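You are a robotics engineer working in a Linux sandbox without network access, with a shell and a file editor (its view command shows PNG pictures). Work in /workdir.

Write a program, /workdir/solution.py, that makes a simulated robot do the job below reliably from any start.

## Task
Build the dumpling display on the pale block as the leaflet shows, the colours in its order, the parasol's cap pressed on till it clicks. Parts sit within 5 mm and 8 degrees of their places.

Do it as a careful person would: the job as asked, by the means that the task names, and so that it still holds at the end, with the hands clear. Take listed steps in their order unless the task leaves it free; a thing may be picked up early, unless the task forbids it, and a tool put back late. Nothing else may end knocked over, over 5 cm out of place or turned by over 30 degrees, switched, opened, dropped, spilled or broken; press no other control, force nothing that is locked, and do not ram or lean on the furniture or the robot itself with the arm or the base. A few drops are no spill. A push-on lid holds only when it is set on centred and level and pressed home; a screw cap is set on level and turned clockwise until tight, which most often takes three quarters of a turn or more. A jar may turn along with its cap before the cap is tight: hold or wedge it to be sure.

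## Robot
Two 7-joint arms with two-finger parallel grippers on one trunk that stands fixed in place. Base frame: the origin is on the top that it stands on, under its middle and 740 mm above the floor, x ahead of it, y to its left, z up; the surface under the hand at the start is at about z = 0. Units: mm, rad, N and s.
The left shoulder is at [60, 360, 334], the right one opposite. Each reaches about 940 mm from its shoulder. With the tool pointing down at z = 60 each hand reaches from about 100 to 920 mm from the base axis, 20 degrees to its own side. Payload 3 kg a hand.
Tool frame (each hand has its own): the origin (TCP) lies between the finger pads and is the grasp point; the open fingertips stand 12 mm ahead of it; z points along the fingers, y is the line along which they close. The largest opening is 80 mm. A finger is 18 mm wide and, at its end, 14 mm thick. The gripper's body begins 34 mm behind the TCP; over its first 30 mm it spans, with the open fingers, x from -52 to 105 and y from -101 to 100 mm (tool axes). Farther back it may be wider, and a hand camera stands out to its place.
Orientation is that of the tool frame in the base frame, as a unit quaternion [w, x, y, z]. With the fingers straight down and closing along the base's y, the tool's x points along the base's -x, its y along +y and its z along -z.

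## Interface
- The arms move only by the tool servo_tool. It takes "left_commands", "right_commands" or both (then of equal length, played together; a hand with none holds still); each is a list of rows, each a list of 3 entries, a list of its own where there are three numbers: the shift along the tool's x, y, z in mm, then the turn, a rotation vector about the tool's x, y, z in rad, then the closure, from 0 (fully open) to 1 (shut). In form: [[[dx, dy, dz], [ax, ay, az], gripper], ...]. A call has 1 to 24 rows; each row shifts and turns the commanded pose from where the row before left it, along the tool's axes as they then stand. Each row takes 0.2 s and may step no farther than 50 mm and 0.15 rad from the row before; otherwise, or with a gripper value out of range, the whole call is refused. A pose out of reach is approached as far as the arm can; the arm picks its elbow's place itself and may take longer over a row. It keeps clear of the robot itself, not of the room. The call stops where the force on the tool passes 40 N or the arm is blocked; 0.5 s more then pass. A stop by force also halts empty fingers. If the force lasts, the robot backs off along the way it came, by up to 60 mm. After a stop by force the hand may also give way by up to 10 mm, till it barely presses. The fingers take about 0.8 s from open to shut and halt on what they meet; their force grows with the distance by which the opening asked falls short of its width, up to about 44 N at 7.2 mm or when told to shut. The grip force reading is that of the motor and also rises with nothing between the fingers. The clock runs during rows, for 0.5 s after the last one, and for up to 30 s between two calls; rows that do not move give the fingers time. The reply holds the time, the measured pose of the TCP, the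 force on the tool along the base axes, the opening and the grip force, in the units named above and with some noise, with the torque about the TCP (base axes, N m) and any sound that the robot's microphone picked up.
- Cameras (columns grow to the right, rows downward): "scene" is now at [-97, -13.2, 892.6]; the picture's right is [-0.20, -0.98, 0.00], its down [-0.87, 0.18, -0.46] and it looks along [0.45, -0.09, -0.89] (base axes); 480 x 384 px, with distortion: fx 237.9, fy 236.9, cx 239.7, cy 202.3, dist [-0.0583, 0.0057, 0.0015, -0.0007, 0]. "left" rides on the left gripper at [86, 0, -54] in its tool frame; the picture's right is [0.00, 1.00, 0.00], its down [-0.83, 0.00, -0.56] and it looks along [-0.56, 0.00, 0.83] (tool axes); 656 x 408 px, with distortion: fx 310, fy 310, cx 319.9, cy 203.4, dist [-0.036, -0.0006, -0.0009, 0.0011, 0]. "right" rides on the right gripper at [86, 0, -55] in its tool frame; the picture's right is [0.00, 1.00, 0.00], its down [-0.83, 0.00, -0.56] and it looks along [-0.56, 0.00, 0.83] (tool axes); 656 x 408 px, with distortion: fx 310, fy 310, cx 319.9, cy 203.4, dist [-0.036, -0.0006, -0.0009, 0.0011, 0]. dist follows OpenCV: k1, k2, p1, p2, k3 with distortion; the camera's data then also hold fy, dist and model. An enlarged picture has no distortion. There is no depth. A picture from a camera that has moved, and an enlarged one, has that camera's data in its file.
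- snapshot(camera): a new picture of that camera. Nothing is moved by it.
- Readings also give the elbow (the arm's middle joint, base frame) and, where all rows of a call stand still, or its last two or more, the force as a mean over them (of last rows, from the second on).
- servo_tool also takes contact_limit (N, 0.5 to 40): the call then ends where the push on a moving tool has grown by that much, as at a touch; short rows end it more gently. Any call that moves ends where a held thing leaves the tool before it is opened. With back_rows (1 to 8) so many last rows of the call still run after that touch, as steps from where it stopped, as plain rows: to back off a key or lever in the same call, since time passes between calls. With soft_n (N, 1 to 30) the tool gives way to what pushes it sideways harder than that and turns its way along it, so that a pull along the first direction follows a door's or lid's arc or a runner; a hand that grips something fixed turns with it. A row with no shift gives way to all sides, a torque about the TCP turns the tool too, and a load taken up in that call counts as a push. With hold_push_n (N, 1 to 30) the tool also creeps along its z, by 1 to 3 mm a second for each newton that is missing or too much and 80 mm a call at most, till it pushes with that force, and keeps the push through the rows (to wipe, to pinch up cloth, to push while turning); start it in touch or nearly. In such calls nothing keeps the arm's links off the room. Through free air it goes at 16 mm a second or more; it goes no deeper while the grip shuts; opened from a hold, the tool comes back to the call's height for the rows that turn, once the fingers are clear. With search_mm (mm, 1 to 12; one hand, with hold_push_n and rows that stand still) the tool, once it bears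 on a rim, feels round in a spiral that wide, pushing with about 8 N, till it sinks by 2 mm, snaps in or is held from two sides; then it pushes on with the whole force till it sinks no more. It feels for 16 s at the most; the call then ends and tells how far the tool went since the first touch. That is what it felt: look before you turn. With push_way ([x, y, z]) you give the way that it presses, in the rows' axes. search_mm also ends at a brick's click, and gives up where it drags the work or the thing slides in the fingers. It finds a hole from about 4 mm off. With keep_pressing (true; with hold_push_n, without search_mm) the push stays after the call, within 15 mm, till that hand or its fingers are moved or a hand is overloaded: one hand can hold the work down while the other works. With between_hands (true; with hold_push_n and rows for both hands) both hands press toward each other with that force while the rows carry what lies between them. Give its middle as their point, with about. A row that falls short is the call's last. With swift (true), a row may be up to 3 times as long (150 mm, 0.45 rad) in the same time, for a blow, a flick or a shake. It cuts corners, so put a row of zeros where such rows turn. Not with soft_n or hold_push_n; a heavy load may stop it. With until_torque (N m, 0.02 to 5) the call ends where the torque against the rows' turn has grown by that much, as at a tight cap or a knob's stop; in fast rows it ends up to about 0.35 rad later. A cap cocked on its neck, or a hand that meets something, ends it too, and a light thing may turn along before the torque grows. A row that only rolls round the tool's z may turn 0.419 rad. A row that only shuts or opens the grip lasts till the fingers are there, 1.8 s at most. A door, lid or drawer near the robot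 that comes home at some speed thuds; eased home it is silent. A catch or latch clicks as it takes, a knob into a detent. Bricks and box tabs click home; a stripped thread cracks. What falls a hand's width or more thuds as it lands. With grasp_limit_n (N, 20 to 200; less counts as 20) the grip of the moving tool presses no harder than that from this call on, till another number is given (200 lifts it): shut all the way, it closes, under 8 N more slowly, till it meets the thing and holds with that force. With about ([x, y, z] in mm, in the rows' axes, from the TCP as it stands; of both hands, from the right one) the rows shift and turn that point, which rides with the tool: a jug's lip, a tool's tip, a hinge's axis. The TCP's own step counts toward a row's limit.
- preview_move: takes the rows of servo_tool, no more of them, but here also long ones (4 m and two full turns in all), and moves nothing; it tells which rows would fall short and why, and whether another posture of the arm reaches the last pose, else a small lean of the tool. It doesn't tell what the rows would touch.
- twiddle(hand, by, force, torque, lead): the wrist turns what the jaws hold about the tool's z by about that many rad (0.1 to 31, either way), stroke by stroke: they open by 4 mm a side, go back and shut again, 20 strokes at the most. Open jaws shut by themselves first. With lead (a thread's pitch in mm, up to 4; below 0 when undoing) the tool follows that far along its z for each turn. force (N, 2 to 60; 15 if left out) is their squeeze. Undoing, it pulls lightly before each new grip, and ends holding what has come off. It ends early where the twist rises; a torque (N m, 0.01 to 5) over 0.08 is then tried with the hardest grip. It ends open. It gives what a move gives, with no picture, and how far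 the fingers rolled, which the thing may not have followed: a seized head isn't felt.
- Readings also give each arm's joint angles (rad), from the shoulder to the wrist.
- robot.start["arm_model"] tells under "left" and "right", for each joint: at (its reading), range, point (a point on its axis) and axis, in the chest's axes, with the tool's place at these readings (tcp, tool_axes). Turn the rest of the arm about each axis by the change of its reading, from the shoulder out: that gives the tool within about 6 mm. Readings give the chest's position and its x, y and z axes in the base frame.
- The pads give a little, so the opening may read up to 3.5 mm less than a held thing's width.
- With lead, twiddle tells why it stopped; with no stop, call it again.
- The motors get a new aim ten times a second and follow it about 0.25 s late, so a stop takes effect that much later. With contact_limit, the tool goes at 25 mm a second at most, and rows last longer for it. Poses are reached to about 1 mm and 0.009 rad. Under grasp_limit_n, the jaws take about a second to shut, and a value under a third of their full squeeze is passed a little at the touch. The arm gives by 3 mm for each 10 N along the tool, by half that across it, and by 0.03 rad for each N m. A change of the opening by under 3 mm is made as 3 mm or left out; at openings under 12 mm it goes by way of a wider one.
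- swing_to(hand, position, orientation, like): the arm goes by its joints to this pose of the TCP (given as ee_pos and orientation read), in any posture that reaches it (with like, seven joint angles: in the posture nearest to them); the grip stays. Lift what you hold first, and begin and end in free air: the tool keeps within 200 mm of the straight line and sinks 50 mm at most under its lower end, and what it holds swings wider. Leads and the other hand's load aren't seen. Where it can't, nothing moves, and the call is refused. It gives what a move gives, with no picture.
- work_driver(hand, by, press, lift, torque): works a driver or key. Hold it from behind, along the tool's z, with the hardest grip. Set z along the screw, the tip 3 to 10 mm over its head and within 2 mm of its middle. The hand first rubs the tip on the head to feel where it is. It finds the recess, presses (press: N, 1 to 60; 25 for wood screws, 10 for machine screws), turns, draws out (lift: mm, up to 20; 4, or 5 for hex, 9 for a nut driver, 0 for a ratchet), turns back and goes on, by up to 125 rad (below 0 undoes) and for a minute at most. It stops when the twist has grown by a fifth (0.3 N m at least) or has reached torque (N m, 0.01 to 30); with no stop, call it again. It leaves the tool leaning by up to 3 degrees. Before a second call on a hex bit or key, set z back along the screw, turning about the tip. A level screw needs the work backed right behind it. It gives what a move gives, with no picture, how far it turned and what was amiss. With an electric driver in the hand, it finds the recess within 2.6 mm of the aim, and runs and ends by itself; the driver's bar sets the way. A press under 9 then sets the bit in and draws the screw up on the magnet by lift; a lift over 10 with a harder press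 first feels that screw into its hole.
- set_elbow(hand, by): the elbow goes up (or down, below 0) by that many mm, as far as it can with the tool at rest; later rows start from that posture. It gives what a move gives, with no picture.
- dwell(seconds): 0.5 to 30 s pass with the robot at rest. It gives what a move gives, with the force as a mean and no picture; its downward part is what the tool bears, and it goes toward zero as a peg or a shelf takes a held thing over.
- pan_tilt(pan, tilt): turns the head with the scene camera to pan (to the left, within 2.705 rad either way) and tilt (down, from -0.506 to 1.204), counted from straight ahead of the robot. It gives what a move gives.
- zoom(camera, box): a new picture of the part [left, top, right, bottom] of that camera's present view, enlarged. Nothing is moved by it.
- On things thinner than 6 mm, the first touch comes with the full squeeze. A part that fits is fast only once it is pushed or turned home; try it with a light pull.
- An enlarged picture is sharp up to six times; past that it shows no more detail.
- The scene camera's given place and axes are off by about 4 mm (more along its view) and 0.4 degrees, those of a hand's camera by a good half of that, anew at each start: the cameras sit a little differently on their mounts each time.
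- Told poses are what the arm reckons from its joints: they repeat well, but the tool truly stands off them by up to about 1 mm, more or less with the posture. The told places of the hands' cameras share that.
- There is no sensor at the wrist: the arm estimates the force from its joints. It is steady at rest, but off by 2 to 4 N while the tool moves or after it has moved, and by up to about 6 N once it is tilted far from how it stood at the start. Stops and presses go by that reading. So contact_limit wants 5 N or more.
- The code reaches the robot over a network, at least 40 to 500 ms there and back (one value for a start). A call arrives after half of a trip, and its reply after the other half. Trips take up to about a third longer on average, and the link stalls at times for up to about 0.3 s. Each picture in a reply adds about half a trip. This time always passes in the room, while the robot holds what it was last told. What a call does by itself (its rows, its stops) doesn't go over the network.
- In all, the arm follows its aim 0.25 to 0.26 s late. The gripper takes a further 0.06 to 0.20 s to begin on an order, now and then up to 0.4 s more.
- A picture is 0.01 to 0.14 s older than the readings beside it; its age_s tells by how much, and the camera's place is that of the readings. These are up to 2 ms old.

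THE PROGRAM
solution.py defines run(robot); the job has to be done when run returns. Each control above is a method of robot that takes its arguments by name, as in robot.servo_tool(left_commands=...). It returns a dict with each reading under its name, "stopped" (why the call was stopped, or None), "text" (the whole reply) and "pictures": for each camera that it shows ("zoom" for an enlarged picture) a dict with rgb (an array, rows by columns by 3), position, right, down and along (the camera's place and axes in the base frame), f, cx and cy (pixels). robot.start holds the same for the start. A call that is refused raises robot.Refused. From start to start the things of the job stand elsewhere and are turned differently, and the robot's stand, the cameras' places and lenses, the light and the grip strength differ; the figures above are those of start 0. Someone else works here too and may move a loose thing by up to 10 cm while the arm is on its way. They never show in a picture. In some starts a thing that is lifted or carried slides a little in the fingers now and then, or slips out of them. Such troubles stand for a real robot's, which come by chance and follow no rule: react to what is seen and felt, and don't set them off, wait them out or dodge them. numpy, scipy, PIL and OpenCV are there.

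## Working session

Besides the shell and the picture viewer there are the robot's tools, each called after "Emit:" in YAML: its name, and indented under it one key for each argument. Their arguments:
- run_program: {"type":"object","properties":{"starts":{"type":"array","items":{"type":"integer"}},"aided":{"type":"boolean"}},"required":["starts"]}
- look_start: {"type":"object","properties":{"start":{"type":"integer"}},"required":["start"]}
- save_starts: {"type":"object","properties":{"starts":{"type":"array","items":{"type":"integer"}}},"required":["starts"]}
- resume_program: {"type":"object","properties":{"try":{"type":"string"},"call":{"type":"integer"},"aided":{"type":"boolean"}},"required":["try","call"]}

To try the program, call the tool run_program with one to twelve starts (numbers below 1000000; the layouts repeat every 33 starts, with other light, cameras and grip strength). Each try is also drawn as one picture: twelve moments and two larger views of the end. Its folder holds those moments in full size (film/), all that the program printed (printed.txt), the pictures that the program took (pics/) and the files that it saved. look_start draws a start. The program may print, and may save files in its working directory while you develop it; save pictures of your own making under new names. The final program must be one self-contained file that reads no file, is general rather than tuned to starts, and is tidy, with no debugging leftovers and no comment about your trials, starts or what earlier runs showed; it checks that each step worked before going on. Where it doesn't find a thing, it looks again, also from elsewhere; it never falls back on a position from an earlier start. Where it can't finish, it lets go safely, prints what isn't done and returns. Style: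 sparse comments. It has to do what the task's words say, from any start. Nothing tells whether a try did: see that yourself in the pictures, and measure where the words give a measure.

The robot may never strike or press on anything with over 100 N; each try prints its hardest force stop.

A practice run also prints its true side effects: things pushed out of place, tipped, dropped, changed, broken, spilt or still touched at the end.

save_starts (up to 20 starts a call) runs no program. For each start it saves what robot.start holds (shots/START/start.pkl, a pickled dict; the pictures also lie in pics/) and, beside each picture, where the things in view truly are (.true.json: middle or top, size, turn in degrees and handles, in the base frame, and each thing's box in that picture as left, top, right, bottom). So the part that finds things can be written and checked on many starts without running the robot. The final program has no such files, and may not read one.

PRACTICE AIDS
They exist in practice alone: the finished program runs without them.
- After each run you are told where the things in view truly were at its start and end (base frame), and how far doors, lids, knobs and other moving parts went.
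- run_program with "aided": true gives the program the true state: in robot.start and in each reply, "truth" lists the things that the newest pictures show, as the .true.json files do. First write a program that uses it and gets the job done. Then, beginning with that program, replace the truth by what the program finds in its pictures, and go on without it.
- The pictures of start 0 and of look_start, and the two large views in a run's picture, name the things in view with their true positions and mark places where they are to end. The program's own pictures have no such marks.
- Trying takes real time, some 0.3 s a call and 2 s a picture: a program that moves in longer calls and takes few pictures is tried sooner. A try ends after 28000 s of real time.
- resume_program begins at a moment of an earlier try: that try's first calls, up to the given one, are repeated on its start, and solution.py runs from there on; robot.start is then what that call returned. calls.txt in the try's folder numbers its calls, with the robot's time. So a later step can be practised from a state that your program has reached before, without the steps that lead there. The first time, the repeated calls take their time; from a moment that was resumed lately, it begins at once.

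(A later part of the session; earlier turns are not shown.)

View /workdir/runs/057_start223/film.png

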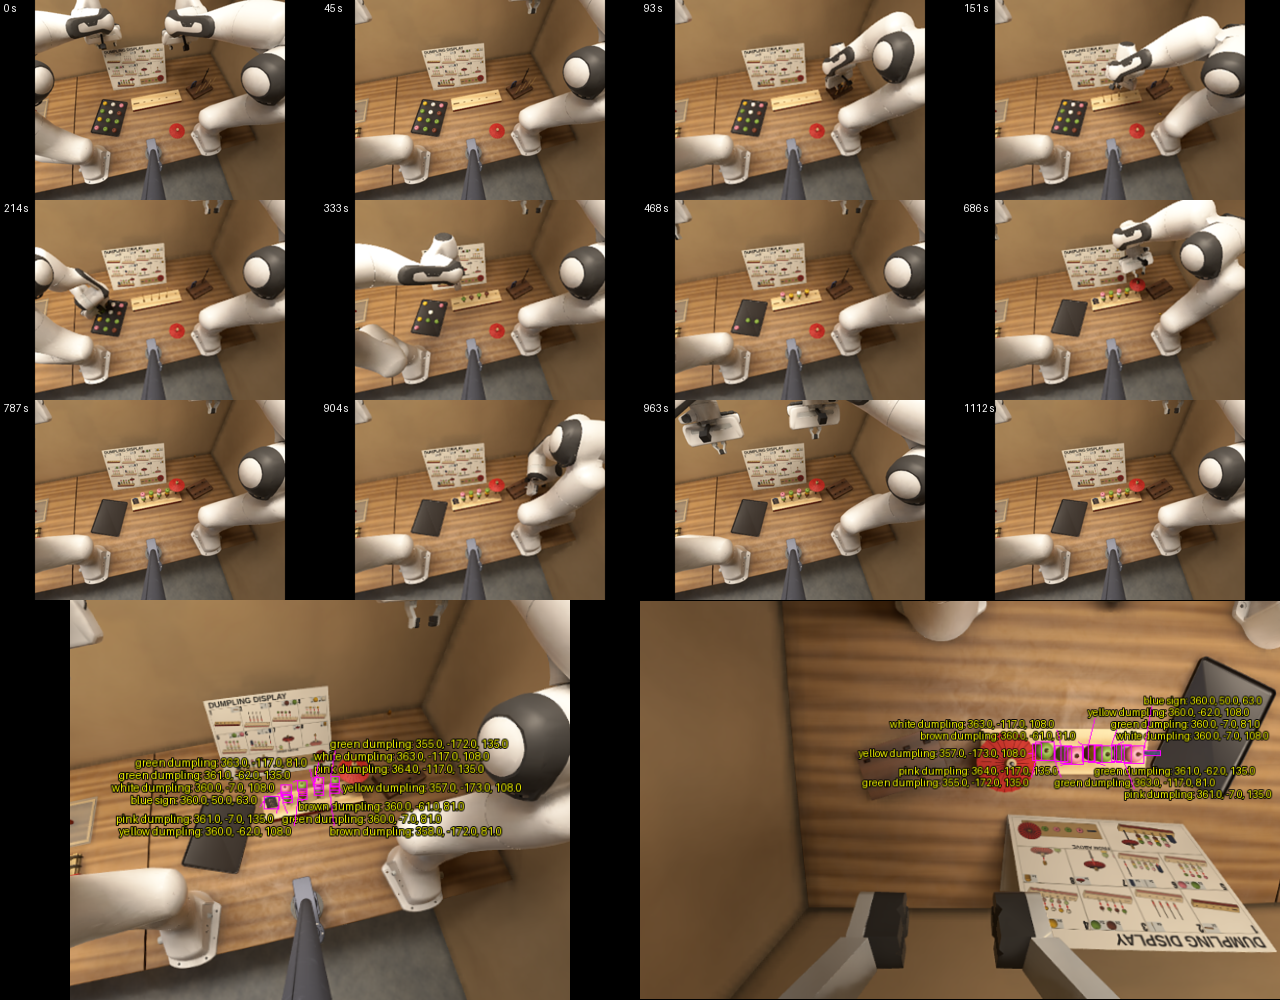

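```bash
cd /workdir; wc -l dev/src/*; sed -n 1,330p dev/src/g_job.py
```

```text
  131 dev/src/a_geom.py
  191 dev/src/b_parts.py
  170 dev/src/c_arm.py
  143 dev/src/d_plan.py
  243 dev/src/e_vision.py
  164 dev/src/f_find.py
  813 dev/src/g_job.py
 1855 total
# ---------------------------------------------------------------- the job

TOLERANCE = 5
HOVER = 55
LET_GO = 108
PIVOT = 11
SURE, CLEAR = .42, .62
EASY = 11
LOOKOUTS = [(400, 340, 600, -24), (380, 190, 520, -28), (360, 400, 480, -10)]


def room(back, side, floor=0):
    """The table, the walls ahead and to the right, and the robot's mast and feet."""
    return [box(HERE, 4000, 4000, -100, floor), box(shift(back + 192), 400, 4000, 0, 2000),
            box(shift(0, -side - 192), 4000, 400, 0, 2000), box(shift(-30), 200, 130, 0, 1000),
            *[drum(shift(60, y), radius, 0, top) for y in (360, -360) for radius, top in ((77, 70), (66, 140))]]


def deck_around(T):
    return spot(T) * [1, 1, 0] + rectangle(125, 125, DECK)


class Thing:
    """Its seat is its pose on its base, or on the table if it has none; without a seat it is held or lost."""

    def __init__(self, name, shape):
        self.name, self.shape = name, shape
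        self.base = self.seat = None

    @property
    def pose(self):
        return self.base.pose @ self.seat if self.base else self.seat

    @pose.setter
    def pose(self, T):
        self.seat = inv(self.base.pose) @ T if self.base else T

    def hulls(self):
        return [apply(self.pose, corners) for corners in ([PAGE] if self.shape is LEAFLET else self.shape.corners)]


class Part(Thing):
    """A thing that belongs in the display, at its home: a base and a seat on it."""

    def __init__(self, kind, home, slot=None):
        super().__init__(kind.name, kind.shape)
        self.kind, self.turns, self.home, self.slot = kind, kind.turns, home, slot
        self.base, self.seat = slot or (None, None)
        self.offered = self.done = False
        self.failed = []

    @property
    def place(self):
        """Its pose in a perfect display."""
        base, seat = self.home
        return (base.place if isinstance(base, Part) else base.pose) @ seat

    def socketed(self, T):
        """Its pose in the block, where it can only lean a little, with its top where the pose T has it."""
        pivot = self.place @ shift(z=PIVOT)
        top = apply(inv(pivot) @ T, Z * self.shape.length)
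        if norm(top[:2]) > 9:
            raise Trouble(f"the {self.name} does not stand in its socket")
        return pivot @ pose(rotvec=np.cross(Z, unit(top))) @ shift(z=-PIVOT)


class Job:
    def __init__(self, robot):
        self.robot = robot
        self.arms = [Arm(robot, side) for side in ("left", "right")]
        self.lenses = {arm: View(robot.start["pictures"][arm.side]) for arm in self.arms}
        self.room = room(580, 535, floor=268)  # the least there is, until the walls are seen
        self.walls = self.first_views = None
        self.clicked = False
        self.legs = {}
        self.fixtures = [Thing(name, shape) for name, shape in FIXTURES.items()]
        self.block, self.leaflet, self.tray, self.rack = self.fixtures
        sticks = [Part(STICKS, (self.block, seat), (self.rack, slot)) for seat, slot in zip(STICK_SLOTS, RACK_STICKS)]
        dumplings = [Part(DUMPLINGS[colour], (stick, shift(z=SHOULDER + DUMPLING.length * row)))
                     for row, colours in enumerate(ROWS) for stick, colour in zip(sticks, colours)]
        sign = Part(SIGNS, (self.block, SIGN_SLOT), (self.rack, RACK_SIGN))
        self.pole = Part(POLES, (self.block, POLE_HOLE), (self.rack, RACK_POLE))
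        self.canopy = Part(CANOPIES, (self.pole, shift(z=COLLAR - HUB_FOOT)))
        self.cap = Part(CAPS, (self.pole, shift(z=CAP_SEAT)))
        self.parts = [*sticks, *dumplings, sign, self.pole, self.canopy, self.cap]

    # ---- what stands where

    def things(self):
        return [thing for thing in self.fixtures + self.parts
                if thing.seat is not None and (thing.base is None or thing.base.seat is not None)]

    def riders(self, base):
        return [part for part in self.parts if part.base is base]

    def solids(self, but=()):
        return self.room + [(thing.pose @ T, half) for thing in self.things() if thing not in but
                            for T, half in thing.shape.solids]

    def other(self, arm):
        return self.arms[1 - self.arms.index(arm)]

    def nearest_arms(self, T):
        return sorted(self.arms, key=lambda arm: norm(spot(T) - arm.shoulder))

    def ground(self, step):
        """Places where a loose part may rest: on the table, or on the tray, the block or the rack."""
        places = table_grid(step).reshape(-1, 3)
        for thing, height in (self.tray, TRAY_FLOOR), (self.block, DECK), (self.rack, DECK):
            places[covers(thing.shape, thing.pose, places), 2] = height
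        return places[(places[:, 0] < self.walls[0]) & (places[:, 1] > -self.walls[1])
                      & ~covers(LEAFLET, self.leaflet.pose, places, 10)]

    # ---- looking

    def look(self, arm, points=None, margin=0):
        """A picture from a hand camera, enlarged so as to just hold the points."""
        if points is None:
            return View(self.robot.snapshot(camera=arm.side)["pictures"][arm.side], arm)
        lens = self.lenses[arm]
        lens.told = arm.pose @ CAMERA
        lens.place(arm.mount)
        pixels = np.clip(lens.project(points), 0, lens.size)
        half = lens.size * np.clip(((np.ptp(pixels, axis=0) + 36 + 2 * margin) / lens.size).max(), 1 / 6, 1) / 2
        middle = np.clip((pixels.min(0) + pixels.max(0)) / 2, half, lens.size - half)
        frame = np.r_[middle - half, middle + half].round().astype(int).tolist()
        return View(self.robot.zoom(camera=arm.side, box=frame)["pictures"]["zoom"], arm)

    def screens(self, view, things):
        """Hulls of the parts that may stand between the camera and these things."""
        def distance(thing):
            return norm(np.vstack(thing.hulls()) - view.eye, axis=1).min()

        arm, reach = view.arm, min(map(distance, things))
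        held = [apply(view.tool @ arm.in_hand, hull) for hull in arm.held.shape.corners] if arm.held else []
        return held + [hull for part in self.things() if part in self.parts and part not in things
                       and (things[0] in self.fixtures or distance(part) < reach) and part is not things[0].base
                       for hull in part.hulls()]

    def fit(self, view, thing, about=None, slack=1):
        """Where a view shows a thing that should be near its pose, and how surely: just SURE if it is out of sight."""
        T, figure, things, floor = thing.pose, thing.shape, [thing], -np.inf
        if thing in self.fixtures:
            frame, spread = pose(about), (3, 3, .2, 0, 0, .012)
        elif thing.base in self.fixtures:
            things += self.riders(thing)
            figure = group(*[(member.shape, inv(T) @ member.pose) for member in things])
            frame, spread, floor = T @ shift(z=PIVOT), (1.2, 1.2, .3, .02, .02, .02), DECK
        elif thing.base:
            frame, spread = T, (2, 2, 1.5, .02, .02, 0)
        else:
            turn = 0 if T[2, 2] > .95 and figure is not SIGN else min(.15, 4 / figure.length)
            tilt = turn / 2 if figure is DUMPLING else 0
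            frame, spread = pose(apply(T, Z * figure.length / 2)), (4, 4, .3, tilt, tilt, turn)
        spread = np.multiply(spread, (slack, slack, 1, 1, 1, 1))
        behind = self.screens(view, things)
        top = T[2, 3] + thing.shape.length - 30
        top_shows = thing.base is not self.block or in_sight(view, figure, T, behind, top, 8)
        if not (top_shows and in_sight(view, figure, T, behind, floor)):
            return T, SURE
        return locate({view: behind}, figure, T, spread, frame, floor)

    def refit(self, view, thing, about):
        """Measures a thing anew, after what it stands on."""
        if thing.base:
            with contextlib.suppress(Trouble):
                self.refit(view, thing.base, about)
        T, support = self.fit(view, thing, about)
        if support < SURE:
            raise Trouble(f"the {thing.name} is not where it was")
        thing.pose = thing.socketed(T) if thing.base is self.block else T

    def turn_about(self, view, part):
        """Takes a part to lie end for end if that fits the view better, and tells whether it does."""
        before, support = part.pose, self.fit(view, part)[1]
        part.pose = before @ part.shape.reversal
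        if self.fit(view, part)[1] > max(support, SURE) + .04:
            return True
        part.pose = before
        return False

    def refit_held(self, arm):
        """Measures how the part lies in the fingers. If it seems to have slid, a look from higher up has to agree."""
        shape, sights = arm.held.shape, {}
        frame = pose(rotvec=Y * np.arctan2(*arm.in_hand[[0, 2], 2]))
        wide = 5, .8, 7, .15 if shape is DUMPLING else .008, .14, .4 if shape is STICK else .02
        for rise in 0, 25:
            if rise:
                arm.slide(shift(z=rise) @ arm.pose)
            view = self.look(arm, apply(arm.pose @ arm.in_hand, np.vstack(shape.corners)), margin=12).from_tool()
            if not in_sight(view, shape, arm.in_hand):
                return
            sights[view] = ()
            snug, slid = (locate(sights, shape, arm.in_hand, spread, frame)
                          for spread in ((1.2, .7, 1, .006, .012, .015), wide))
            T, support = slid if slid[1] > snug[1] + .03 else snug
            if support < SURE:
                tipped = [locate(sights, shape, spin(Y, tip) @ arm.in_hand, wide, frame) for tip in (-32, -18, 18, 32)]
                T, support = max([(T, support), *[(T, share - .1) for T, share in tipped]], key=lambda fit: fit[1])
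            if near(T, arm.in_hand, 2.5, 2.5):
                break
        if support > SURE:
            arm.in_hand = T

    def overview(self, lookout):
        for arm in self.arms:
            arm.open(0)
            self.park(arm, lookout)
        views = [View(self.robot.snapshot(camera="scene")["pictures"]["scene"]), *map(self.look, self.arms)]
        for view in views[1:]:
            if view.arm.table_tint is None:
                view.arm.table_tint = table_tint(view)
        return views

    def follow_block(self, views, found):
        """Parts on the block can mislead the search, so what was found has to beat the pose that the block had."""
        before, fits = self.block.pose, []
        for T in before, found:
            self.block.pose = T
            fits += [self.fit(view, self.block, spot(T), slack=2) for view in views]
        T = max(fits, key=lambda fit: fit[1])[0]
        return before if near(T, before, 8, 2) else T

    def find_fixtures(self, views):
        for k, thing in enumerate(self.fixtures):
            riders = [(part.shape, part.seat) for part in self.riders(thing) if thing is self.rack]
            others = [(other.shape, other.pose) for other in self.fixtures[:k] if other.seat is not None]
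            T = find_fixture(views, thing.name, group((thing.shape, HERE), *riders), others)
            if T is not None:
                thing.pose = self.follow_block(views[1:], T) if thing is self.block and thing.seat is not None else T
        if any(thing.seat is None for thing in self.fixtures):
            return False
        if not self.walls:
            behind, foot = self.leaflet.hulls(), self.leaflet.pose[0, 3]
            back = find_wall(views[1:], X, foot + np.arange(80, 260, 4), np.arange(-520, 520, 10), behind)
            side = find_wall(views[1:], -Y, np.arange(480, 800, 4), np.arange(150, 600, 10), behind)
            self.walls, self.room = (back, side), room(back, side)
        return True

    def find_seated(self, part):
        """Looks for a part in its slot of the rack and, if it has been brought there, at its home."""
        best, place = CLEAR if part.slot else SURE + .05, (None, None)
        for part.base, part.seat in filter(None, (part.slot, part.offered and part.home)):
            if part.base.seat is not None:
                views = [self.look(arm, np.vstack(part.hulls())) for arm in self.arms  # end on, it's like an empty slot
                         if not (part.slot and angle(spot(arm.pose @ CAMERA) - spot(part.pose), Z) < 9)]
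                fits = [(*self.fit(view, part, slack=1 if part.slot else 2), view) for view in views]
                T, support, view = max(fits, key=lambda fit: fit[1])
                doubt = min(fit[1] for fit in fits)
                if support > best and doubt > .33 and (part.kind is STICKS or has_tint(view, part.kind, T)):
                    best, place = support, (part.base, part.seat)
        part.base, part.seat = place

    def inspect(self, overviews, part, poses):
        """Takes a close look at a spot; gives how well the best pose fits, or 0 if the tint is wrong, and that pose."""
        view = self.look(overviews[0].arm, np.vstack([apply(T, np.vstack(part.shape.corners)) for T, _ in poses]))
        fits = []
        for part.seat, odd in poses:
            T, support = self.fit(view, part, slack=.6)
            fits.append((support - .16 * odd, support, T))
            if part.shape is DUMPLING and not odd and (support > .77 or not part.failed):
                break
        part.seat = None
        _, support, T = max(fits, key=lambda fit: fit[0])
        return support * has_tint(view, part.kind, T), T

    def inspect_long(self, overviews, part, poses):
        """The same from both hands, for a long part, which may lie either way round or lean on something."""
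        shape, middle = part.shape, Z * part.shape.length / 2
        part.seat = poses[0][0]
        region = [apply(part.seat, middle) * [1, 1, 0] + ring(shape.length / 2 + 15, z) for z in (0, 60)]
        views = [self.look(overview.arm, np.vstack(region)) for overview in overviews]
        for view, overview in zip(views, overviews):  # from afar the two cameras agree only by way of the block
            block = spot(self.block.pose)
            view.eye = view.eye + block - spot(self.fit(overview, self.block, block, slack=2)[0])
        sights = {view: self.screens(view, [part]) for view in views}
        part.seat, fits = None, []
        guesses = [T for up in range(3) for T in [T for T, _ in poses if abs(T[2, up]) > .9][:3]]
        for T, end in itertools.product(guesses, (HERE, shape.reversal)):
            centre = apply(T, middle)
            ray = unit(views[0].eye - centre)
            across = unit(np.cross(ray, T[:3, 2]))
            along_ray = pose(centre, Rotation.from_matrix(np.c_[np.cross(across, ray), across, ray]).as_rotvec())
            level = pose(centre, Z * np.arctan2(T[1, 2], T[0, 2]))
            for frame, spread, doubt in ((level, (11, 5, 1.5, 0, 0, .1), 0),
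                                         (along_ray, (11, 3, 16, .3 if shape is SIGN else .04, .25, .07), .07)):
                fitted, support = locate(sights, shape, T @ end, spread, frame)
                lowest = apply(fitted, np.vstack(shape.corners))[:, 2].min()
                afloat = lowest - DECK * (lowest > DECK / 2)
                fits.append((support - doubt - max(0, abs(afloat) - 5) / 25, shift(z=-afloat) @ fitted))
        support, T = max(fits, key=lambda fit: fit[0])
        return support * any(has_tint(view, part.kind, T) for view in views), T

    def likely_spots(self, views, part):
        """Where parts like this one may lie, the likeliest first: poses to try, and the views, the best one first."""
        kind, ground, spots = part.kind, self.ground(2.5), []
        behind = [hull for thing in self.things() if thing.base or thing is self.leaflet for hull in thing.hulls()]
        way = np.linspace(spot(self.rack.pose), spot(part.place), 9)
        for view, other in views, views[::-1]:
            places = changed(view, self.first_views[view.arm], ground) if part.slot else ground
            likely = scan(view, kind, places, behind)
            if kind is STICKS:  # in a wide view, a stick on the pale block is washed out
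                close = self.look(view.arm, np.vstack(self.block.hulls()))
                likely += scan(close, kind, ground[covers(BLOCK, self.block.pose, ground, -8)], behind, close=True)[:1]
            for merit, poses in likely:
                astray = cdist(way, apply(poses[0][0], [Z * kind.shape.length / 2])).min() if part.slot else 0
                spots.append((merit / (1 + (astray / 200) ** 2), poses, (view, other)))
        return [likely[1:] for likely in sorted(spots, key=lambda likely: -likely[0])]

    def find_loose(self, views, parts):
        """Scans the table for parts of one kind, and takes a close look at each likely spot."""
        kind, found = parts[0].kind, []
        inspect, enough = (self.inspect_long, CLEAR) if parts[0].slot else (self.inspect, SURE + .02)
        middle = Z * kind.shape.length / 2
        taken = [apply(part.pose, Z * part.shape.length / 2) for part in self.things() if part in self.parts]
        for poses, overviews in self.likely_spots(views, parts[0])[:len(parts) + 6]:
            if sum(support > CLEAR for support, _ in found) == len(parts):
                break
            if all(norm(place - apply(poses[0][0], middle)) > 18 for place in taken):
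                support, T = inspect(overviews, parts[0], poses)
                if support > enough:
                    found.append((support, T))
                    if support > CLEAR or len(parts) > 1:
                        taken.append(apply(T, middle))
        for part, (_, T) in zip(parts, sorted(found, key=lambda fit: -fit[0])):
            part.seat = T
            if kind is SIGNS:  # it is alike on both faces
                part.turns = turns(180)

    def survey(self, needed):
```

```bash
cd /workdir; sed -n 330,760p dev/src/g_job.py
```

```text
    def survey(self, needed):
        """Finds the fixtures and all loose parts anew, from other lookouts too while a needed part is missing."""
        for part in self.parts:
            if part.base is None:
                part.seat = None
        repeats = max(len(part.failed[1:]) for part in needed)
        for lookout in np.roll(LOOKOUTS, -repeats, 0):
            views = self.overview(lookout)
            self.first_views = self.first_views or dict(zip(self.arms, views[1:]))
            self.find_fixtures(views)
            for part in needed:
                if part.seat is None:
                    self.find_seated(part)
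            missing = [part for part in self.parts if part.seat is None]
            for kind in dict.fromkeys(part.kind for part in missing):
                self.find_loose(views[1:], [part for part in missing if part.kind is kind])
            if all(part.seat is not None for part in needed):
                break

    def get_bearings(self):
        for arm in self.arms:
            arm.slide(shift(z=400 - arm.pose[2, 3]) @ arm.pose)
        if not any(self.find_fixtures(self.overview(lookout)) for lookout in LOOKOUTS):
            raise Trouble("block, leaflet, tray and rack are not all in sight")
        views = []
        for arm, side in zip(self.arms, (-1, 1)):
            self.park(self.other(arm))
            arm.open(80)
            for sector in 110, 25, -60:
                goals = np.array([[pose(apply(self.block.pose, (x, 0, DECK))) @ spin(Y, tilt)
                                   @ tool_pose(Z * 125, side * (sector + turn))]
                                  for x in (-60, 0, 60) for turn in (0, -18, 18) for tilt in (0, 12, 24)])
                with contextlib.suppress(Trouble):
                    self.go(arm, goals, 80)
                    views.append(self.look(arm))
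        self.block.pose = calibrate(views, self.block.pose)
        self.survey([part for part in self.parts if not part.slot])

    # ---- moving

    def go(self, arm, routes, opening, mates=()):
        """Takes the hand to the outer end of the best of these routes, and tells which that is."""
        solids, other = self.solids(), self.other(arm)
        rough = tightness(routes, opening, solids, self.solids(mates))
        cost, postures = rate(arm, routes, rough, solids, other.outline(other.q))
        for best in np.argsort(cost)[:min(5, np.isfinite(cost).sum())]:
            way = find_way(arm, postures[best], arm.hand(), solids, other.outline(other.q))
            if way and all(map(arm.swing, way[:-1])) and arm.swing(way[-1], routes[best, -1]):
                return best
        raise Awkward(f"no room for the {arm.side} hand")

    def park(self, arm, lookout=LOOKOUTS[0]):
        x, y, z, lean = lookout
        goal = tool_pose((x, y * np.sign(arm.shoulder[1]), z), 0, lean)
        if not near(arm.pose, goal, 6, 3):
            self.go(arm, goal[None, None], arm.width)
        if arm.parked is None:
            arm.parked = arm.outline(arm.q)

    def taking(self, part, T, grasp):
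        """Routes to a part at the pose T, one for each of its turns."""
        goals = T @ part.turns @ grasp.tool
        return np.stack([grasp.withdrawn(goals, distance) for distance in (0, HOVER / 2, HOVER)], 1)

    def entry(self, part, base, seat):
        """Where the part is let go, and how far above that it is clear of its base."""
        T = base.pose @ seat if base else seat
        if part.shape is DUMPLING and base:
            T = base.pose @ shift(z=max(seat[2, 3] + 1, LET_GO))
        return T, base.shape.length - (inv(base.pose) @ T)[2, 3] if base else 0

    def giving(self, part, base, seat, tool):
        """Routes to a seat, one for each turn of the part."""
        T, depth = self.entry(part, base, seat)
        goals = T @ part.turns @ tool
        routes = pose(np.outer([0, .5, 1], Z * (depth + 26))) @ goals[:, None]
        if part is self.canopy and base:  # it hovers aside, or it would hide the pole
            across = goals[:, :3, 0]
            aside = pose(unit(across * [1, 1, 0]) * -np.interp(across[:, 2:], (-.7, -.5, 0, .7), (15, 33, 56, 79)))
            routes = np.concatenate([routes, aside[:, None] @ routes[:, -1:]], 1)
        return routes

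    def leg(self, part, grasp, routes, solids):
        """How crowded the hand is along these routes at best, and a function for the further cost with an arm."""
        key = grasp, routes.tobytes(), np.round([T for T, _ in solids], 1).tobytes()
        if key not in self.legs:
            rough = tightness(routes, grasp.opening, solids, self.solids([part]))
            self.legs[key] = rough.min(), functools.cache(
                lambda arm: rate(arm, routes, rough - rough.min(), solids, self.other(arm).parked)[0].min())
        return self.legs[key]

    def choose(self, part, T, base=None, seat=None):
        """The cost, arm and grasp of the best way to bring a part from the pose T to a seat, or just to lift it."""
        best = np.inf, None, None
        solids = self.solids([part])
        own = [(T @ piece, half) for piece, half in part.shape.solids]
        options = [(grasp.bias + 3 * k + sum(1.5 + 5 * (g is grasp) for a, g in part.failed if a is arm), arm, grasp)
                   for k, arm in enumerate(self.nearest_arms(T))
                   for grasp in part.kind.grasps if not (base and grasp.makeshift)]
        for cost, arm, grasp in sorted(options, key=lambda option: option[0]):
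            if cost > best[0] - 2:
                break
            legs = [self.leg(part, grasp, self.taking(part, T, grasp), solids + own)]
            if seat is not None and cost + legs[0][0] < best[0]:
                legs.append(self.leg(part, grasp, self.giving(part, base, seat, grasp.tool), solids))
            cost += sum(crowded for crowded, _ in legs)
            for _, strain in legs:
                cost += strain(arm) if cost < best[0] - 1 else np.inf
            if cost < best[0]:
                best = cost, arm, grasp
        return best

    # ---- handling parts

    def check_hold(self, arm):
        if arm.width < arm.grasp.width / 2:
            part, arm.held = arm.held, None
            raise Trouble(f"the {part.name} slipped out")

    def approach(self, arm, part, grasp):
        """Hovers over a part and measures; gives its pose, turned as it is to be gripped."""
        arm.open(grasp.opening)
        for _ in range(3):
            planned = part.pose
            turn = part.turns[self.go(arm, self.taking(part, planned, grasp), grasp.opening, [part])]
            around = deck_around(planned) if part.base else apply(planned, Z * 10) + ring(22, 0)
            view = self.look(arm, np.vstack([*part.hulls(), around]))
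            if part is self.cap and not part.base and self.turn_about(view, part):
                raise Awkward("the cap points the other way")
            self.refit(view, part, spot(planned))
            if part.shape is DUMPLING and strangeness(view, part.kind, part.pose) > .9:
                raise Trouble(f"this is no {part.name}")
            if near(planned @ turn @ grasp.tool, part.pose @ turn @ grasp.tool, 7, 8):
                break
        return part.pose @ turn

    def grip(self, arm, part, grasp):
        T = self.approach(arm, part, grasp)
        goal = shift(z=-grasp.sink) @ T @ grasp.tool
        marks = HOVER - 12, *((5, 4, 3, 2, 1.3, .6) if grasp.sink else (4, 2)), 0
        touched = arm.slide(*[grasp.withdrawn(goal, left) for left in marks], step=7, contact_limit=9)
        short = norm((spot(arm.pose) - spot(goal)) * [.6, .6, 1]) > 3.5
        if not short:
            arm.open(0)
        if not -3 < arm.width - grasp.width < 1.5 + grasp.slack:
            arm.open(grasp.opening)
            arm.slide(grasp.withdrawn(goal, HOVER))
            part.offered = False
            raise (Awkward if short and not touched else Trouble)(f"the fingers did not get the {part.name}")
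        centred = shift(y=-spot(inv(arm.pose) @ T @ grasp.tool)[1])
        arm.held, arm.grasp, arm.in_hand = part, grasp, centred @ inv(arm.pose) @ T
        part.base = part.seat = None
        arm.heard_click = False
        return T

    def draw_out(self, arm, T):
        """Stands the part upright, so that it can't wedge in its slot, and sees that the rack stays behind."""
        part, gripped, load = arm.held, arm.pose, arm.load
        pivot = pose(apply(T, Z * PIVOT))
        upright = pivot @ pose(rotvec=np.cross(T[:3, 2], Z)) @ inv(pivot) @ T @ inv(arm.in_hand)
        arm.slide(*[shift(z=rise) @ upright for rise in (0, 0, 3, 8, 16, 28)])
        view, raised = self.look(arm, deck_around(T), margin=40), arm.pose @ inv(gripped)
        stayed = self.fit(view, self.rack, spot(T))[1]
        hanging = locate({view: self.screens(view, [self.rack])}, RACK, raised @ self.rack.pose,
                         (2, 2, 2, .07, .07, .07), raised @ pivot)[1]
        if hanging > max(stayed + .1, SURE) or stayed < SURE and arm.load > load + 3.5:
            arm.slide(gripped, step=4, contact_limit=15)
            self.release(arm, *part.slot, HOVER)
            raise Awkward(f"the {part.name} was wedged in the rack")
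        arm.slide(shift(z=HOVER) @ upright)

    def lift(self, arm):
        """Lifts a loose part, slantwise if something stands close beside it."""
        rises = np.array([6, 14, 28, HOVER])
        drifts = np.vstack([np.zeros(3), ring(.4, 0, 8)])[:, None] * rises[:, None]
        straight = [arm.grasp.withdrawn(arm.pose, rise) for rise in rises]
        paths = pose(drifts.reshape(-1, 3)).reshape(9, 4, 4, 4) @ straight
        space = np.minimum(clearance(carry(paths, arm.hand()), self.solids()), 9).sum(1)
        arm.slide(*paths[space.argmax() if space.max() > space[0] + 6 else 0])

    def take(self, arm, part, grasp):
        base = part.base
        T = self.grip(arm, part, grasp)
        if base is self.rack:
            self.draw_out(arm, T)
        elif base:
            arm.slide(pose(T[:3, 2] * HOVER) @ arm.pose, contact_limit=9)
        else:
            self.lift(arm)
        self.check_hold(arm)

    def aim(self, arm, base, seat):
        """Hovers over a seat and measures; gives the tool's pose for letting go and the way up from there."""
        part = arm.held
        for _ in range(3):
            routes = self.giving(part, base, seat, inv(arm.in_hand))
            self.check_hold(arm)
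            best = self.go(arm, routes, arm.grasp.opening)
            self.check_hold(arm)
            T, depth = self.entry(part, base, seat)
            self.refit_held(arm)
            if base:
                arm.read(self.robot.dwell(seconds=.5))  # the arm creeps a little after a move
                view = self.look(arm, np.vstack([deck_around(T), *(base.hulls() if base in self.parts else ())]))
                self.refit(view, base, spot(T))
            T, depth = self.entry(part, base, seat)
            goal = T @ part.turns[best] @ inv(arm.in_hand)
            if near(goal, routes[best, 0], 8, 5):
                break
        return goal, T[:3, 2] if base else Z, depth

    def give(self, arm, base, seat):
        part = arm.held
        for attempt in range(10):
            goal, up, depth = self.aim(arm, base, seat)
            goal = pose(apply(spin(Z, 137.5 * attempt), X * .5 * np.sqrt(max(0, attempt - 1)))) @ goal  # a spiral
            arm.settle(pose(up * (depth + 6)) @ goal, spot(arm.in_hand), .8 if part.shape is DUMPLING else .3)
            self.check_hold(arm)
            part.offered |= base is part.home[0]
            seated = not (part.shape is DUMPLING and base)
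            arm.slide(pose(up * -3 * seated) @ goal, step=3 if seated else 5, contact_limit=8)
            self.check_hold(arm)
            short = (spot(arm.pose) - spot(goal)) @ up
            if not base or short < max(depth / 3, 4):
                break
            arm.slide(pose(up * (max(depth, short) + 26)) @ goal)
            if short > depth + 10:
                raise Trouble(f"something is in the way of the {part.name}")
        else:
            raise Trouble(f"the {part.name} does not go in")
        self.release(arm, base, seat, max(depth + 26, HOVER))

    def press_cap(self, arm):
        for force in 20, 32:
            if not arm.heard_click:
                arm.slide(pose(self.pole.pose[:3, 2] * -16) @ arm.pose, step=1.5, contact_limit=force)
        self.clicked = arm.heard_click

    def tops_off(self, part, base):
        return base in self.parts and part is [rider for rider in self.parts if rider.home[0] is base][-1]

    def straighten(self, arm, base, trim):
        """Sticks and pole can lean in the block; the last part on them serves to stand them up.

        A loaded stick doesn't balance, so it is rocked over to rest just past upright on a wall of its slot.
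        """
        home = spot(arm.held.place)
        across = base.place[:3, 1] * np.sign((spot(arm.pose @ arm.in_hand) - home) @ base.place[:3, 1])
        upright = base.place @ inv(base.pose) @ arm.pose
        for offset in (3.5, -2.1) if base.kind is STICKS else (0,):
            miss = (home + across * offset + trim - spot(upright @ arm.in_hand)) * [1, 1, 0]
            arm.slide(pose(miss) @ upright, step=2, contact_limit=8)
        base.base, base.seat = base.home

    def release(self, arm, base, seat, rise, trim=0):
        part = arm.held
        if part is self.cap and base and not self.clicked:
            self.press_cap(arm)
        if self.tops_off(part, base):
            self.straighten(arm, base, trim)
        arm.let_go()
        part.base, part.seat = base, seat
        arm.slide(pose((base.pose[:3, 2] if base else Z) * rise) @ arm.pose)

    def confirm(self, arm, part):
        """Checks that a part sits where it was put; gives its level offset from its place in the display."""
        around = deck_around(part.pose) if part.base else spot(part.pose) + ring(20, 0)
        view = self.look(arm, np.vstack([*part.hulls(), around]))
        if part.base:
            with contextlib.suppress(Trouble):
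                self.refit(view, part.base, spot(part.pose))
        T, support = self.fit(view, part)
        astray = norm(spot(T) - spot(part.pose)) > 5 or angle(T[:3, 2], part.pose[:3, 2]) > 6
        if support < SURE or part.base and astray:
            raise Trouble(f"the {part.name} is not seen in its place")
        if part.base in (self.block, None):
            part.pose = part.socketed(T) if part.base else T
        middle = Z * part.shape.length / 2
        return (apply(T, middle) - apply(part.place, middle)) * [1, 1, 0]

    def confirm_from_afar(self, arm, part):
        """The same from a lookout, which is too far off to correct the block's pose from."""
        self.park(arm)
        block = self.block.pose
        try:
            return self.confirm(arm, part)
        finally:
            self.block.pose = block

    def finish(self, arm, part, grasp):
        """Confirms a part, and takes hold of it again while its stack leans or the cap has not clicked."""
        base, seat, trim = part.base, part.seat, np.zeros(3)
        for allowed in 2.9, 3.1, 3.3, 3.5, 3.8, TOLERANCE:
            if part is self.cap and base:  # from the side, the pole's lean doesn't show well
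                self.park(arm)
                offset = self.confirm_from_afar(self.nearest_arms(part.pose)[0], part)
            else:
                offset = self.confirm(arm, part) * self.tops_off(part, base)
            loose = part is self.cap and base and not self.clicked
            if norm(offset) < allowed and not loose:
                return
            if allowed < TOLERANCE:
                trim -= offset / 5
                self.grip(arm, part, grasp)
                self.release(arm, base, seat, HOVER, trim)
        raise Trouble("the cap did not click" if loose else f"the {base.name} does not stay upright")

    def move(self, part, base, seat):
        _, arm, grasp = self.choose(part, part.pose, base, seat)
        self.legs.clear()
        origin = part.base, part.seat
        try:
            if not arm:
                raise Trouble(f"there is no way to bring the {part.name} to its place")
            self.park(self.other(arm))
            if base and part.base is base:
                self.approach(arm, part, grasp)
            else:
                self.take(arm, part, grasp)
                self.give(arm, base, seat)
            self.finish(arm, part, grasp)
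        except Trouble as trouble:
            part.failed.append((arm, grasp))
            if arm and arm.held:
                self.put_back(arm, *origin)
            if not isinstance(trouble, Awkward):
                part.base = part.seat = None
            raise

    def put_back(self, arm, base, seat):
        with contextlib.suppress(Trouble):
            self.give(arm, base, seat)
        for _ in range(3):
            with contextlib.suppress(Trouble):
                self.set_down(arm)
        if arm.held:
            raise Hopeless(f"the {arm.held.name} can't be put down")

    def free_places(self, count):
        """Places on the bare table, the roomiest first."""
        places = self.ground(40)
        places = places[(places[:, 0] > 180) & (np.abs(places[:, 1]) < 480) & (places[:, 2] == 0)]
        space = sum(clearance(np.c_[places + Z * 20, np.full(len(places), radius)][:, None], self.solids()[1:])
                    for radius in (30, 60, 90))
        merits = space - norm(places - [350, 0, 0], axis=1) / 20
        return places[peaks(merits - merits.min(), places, 90, count)]

    def set_down(self, arm):
        if not arm.held:
            return
        level = pose(-apply(arm.pose, spot(arm.in_hand))) @ arm.pose
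        lowest = min(apply(level @ arm.in_hand, np.vstack(arm.held.shape.corners))[:, 2].min(),
                     carry(level, hand_spheres(arm.width))[:, 2].min() - 10)
        goals = (pose(self.free_places(8) - Z * lowest)[:, None] @ turns(30) @ level).reshape(-1, 4, 4)
        best = self.go(arm, pose(np.outer([0, 1], Z * 26)) @ goals[:, None], arm.grasp.opening)
        self.give(arm, None, goals[best] @ arm.in_hand)

    @contextlib.contextmanager
    def supposing(self, parts):
        """For planning: as if these parts were at home."""
        before = [(part.base, part.seat) for part in parts]
        for part in parts:
            part.base, part.seat = part.home
        yield
        for part, place in zip(parts, before):
            part.base, part.seat = place

    def onward(self, part, T):
        """The cost of bringing a loose part home from the pose T, and the seat to head for: home, or else its slot."""
        seats = [part.home, part.slot] if part.slot else [part.home]
        ways = [(self.choose(part, T, *seat)[0] + 3 * k, seat) for k, seat in enumerate(seats)]
        return min(ways, key=lambda way: way[0])

    def restage(self, part):
        """Lays a part elsewhere if that is easier than bringing it home from where it lies, when its turn comes."""
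        earlier = [other for other in self.parts[:self.parts.index(part)] if not other.done]
        easy = 2 * EASY if part.slot else EASY
        with self.supposing(earlier):
            direct = self.onward(part, part.pose)[0]
            if direct < easy + 3:
                return
            later = self.choose(part, part.pose)[0]
        now = self.choose(part, part.pose)[0]
        if part is self.cap and np.isinf(now) and not earlier:  # it may have fallen under the canopy
            self.shunt(self.canopy)
        if now >= direct - 5 or earlier and now >= later - 3:
            return
        rests = part.kind.rests
        for place in self.free_places(5):
            stages = [pose(place) @ rest for rest in rests[::1 + len(rests) // 13]]
            with self.supposing(earlier):
                costs = [self.onward(part, stage)[0] for stage in stages]
            handy = [stages[i] for i in np.argsort(costs)[:6] if costs[i] < easy]
            efforts = [self.choose(part, part.pose, None, stage)[0] for stage in handy]
            if handy and min(efforts) < min(now + easy + 2, direct - 3):
                return self.move(part, None, handy[np.argmin(efforts)])
        if np.isinf(direct) and not earlier:
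            self.shunt(part)

    def shunt(self, part):
        """Carries a part, as it lies, to a roomier place, from where there may be more ways."""
        corners = np.vstack(part.hulls())
        foot = np.r_[corners[:, :2].mean(0), corners[:, 2].min()]
        for place, turn in itertools.product(self.free_places(8), turns(90)):
            stage = pose(place) @ turn @ pose(-foot) @ part.pose
            if norm(place - foot) > 60 and np.isfinite(self.choose(part, part.pose, None, stage)[0]):
                part.done = False
                self.move(part, None, stage)
                raise Awkward(f"the {part.name} had to be moved aside")

    def look_ahead(self):
        """Moves canopy and cap while there is still room to get at them."""
        for part in self.canopy, self.cap:
            if part.base is None and part.seat is not None:
                try:
                    self.restage(part)
                except Trouble as trouble:
                    print(f"{part.name}: {trouble}")

    def swap_for_easier(self, part):
        """Of parts that are alike, a loose one that is hard to get at waits till its neighbours are gone."""
        twins = [twin for twin in self.parts if twin.kind is part.kind and not twin.done and twin.seat is not None]
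        goal, hard = ((), np.inf) if part.slot else (part.home, EASY)
        if len(twins) > 1 and self.choose(part, part.pose, *goal)[0] >= hard:
            twin = min(twins, key=lambda twin: self.choose(twin, twin.pose, *part.home)[0])
            for name in "base", "seat", "slot", "failed":
                vars(part)[name], vars(twin)[name] = vars(twin)[name], vars(part)[name]

    def install(self, part):
        for _ in range(8):
            try:
```

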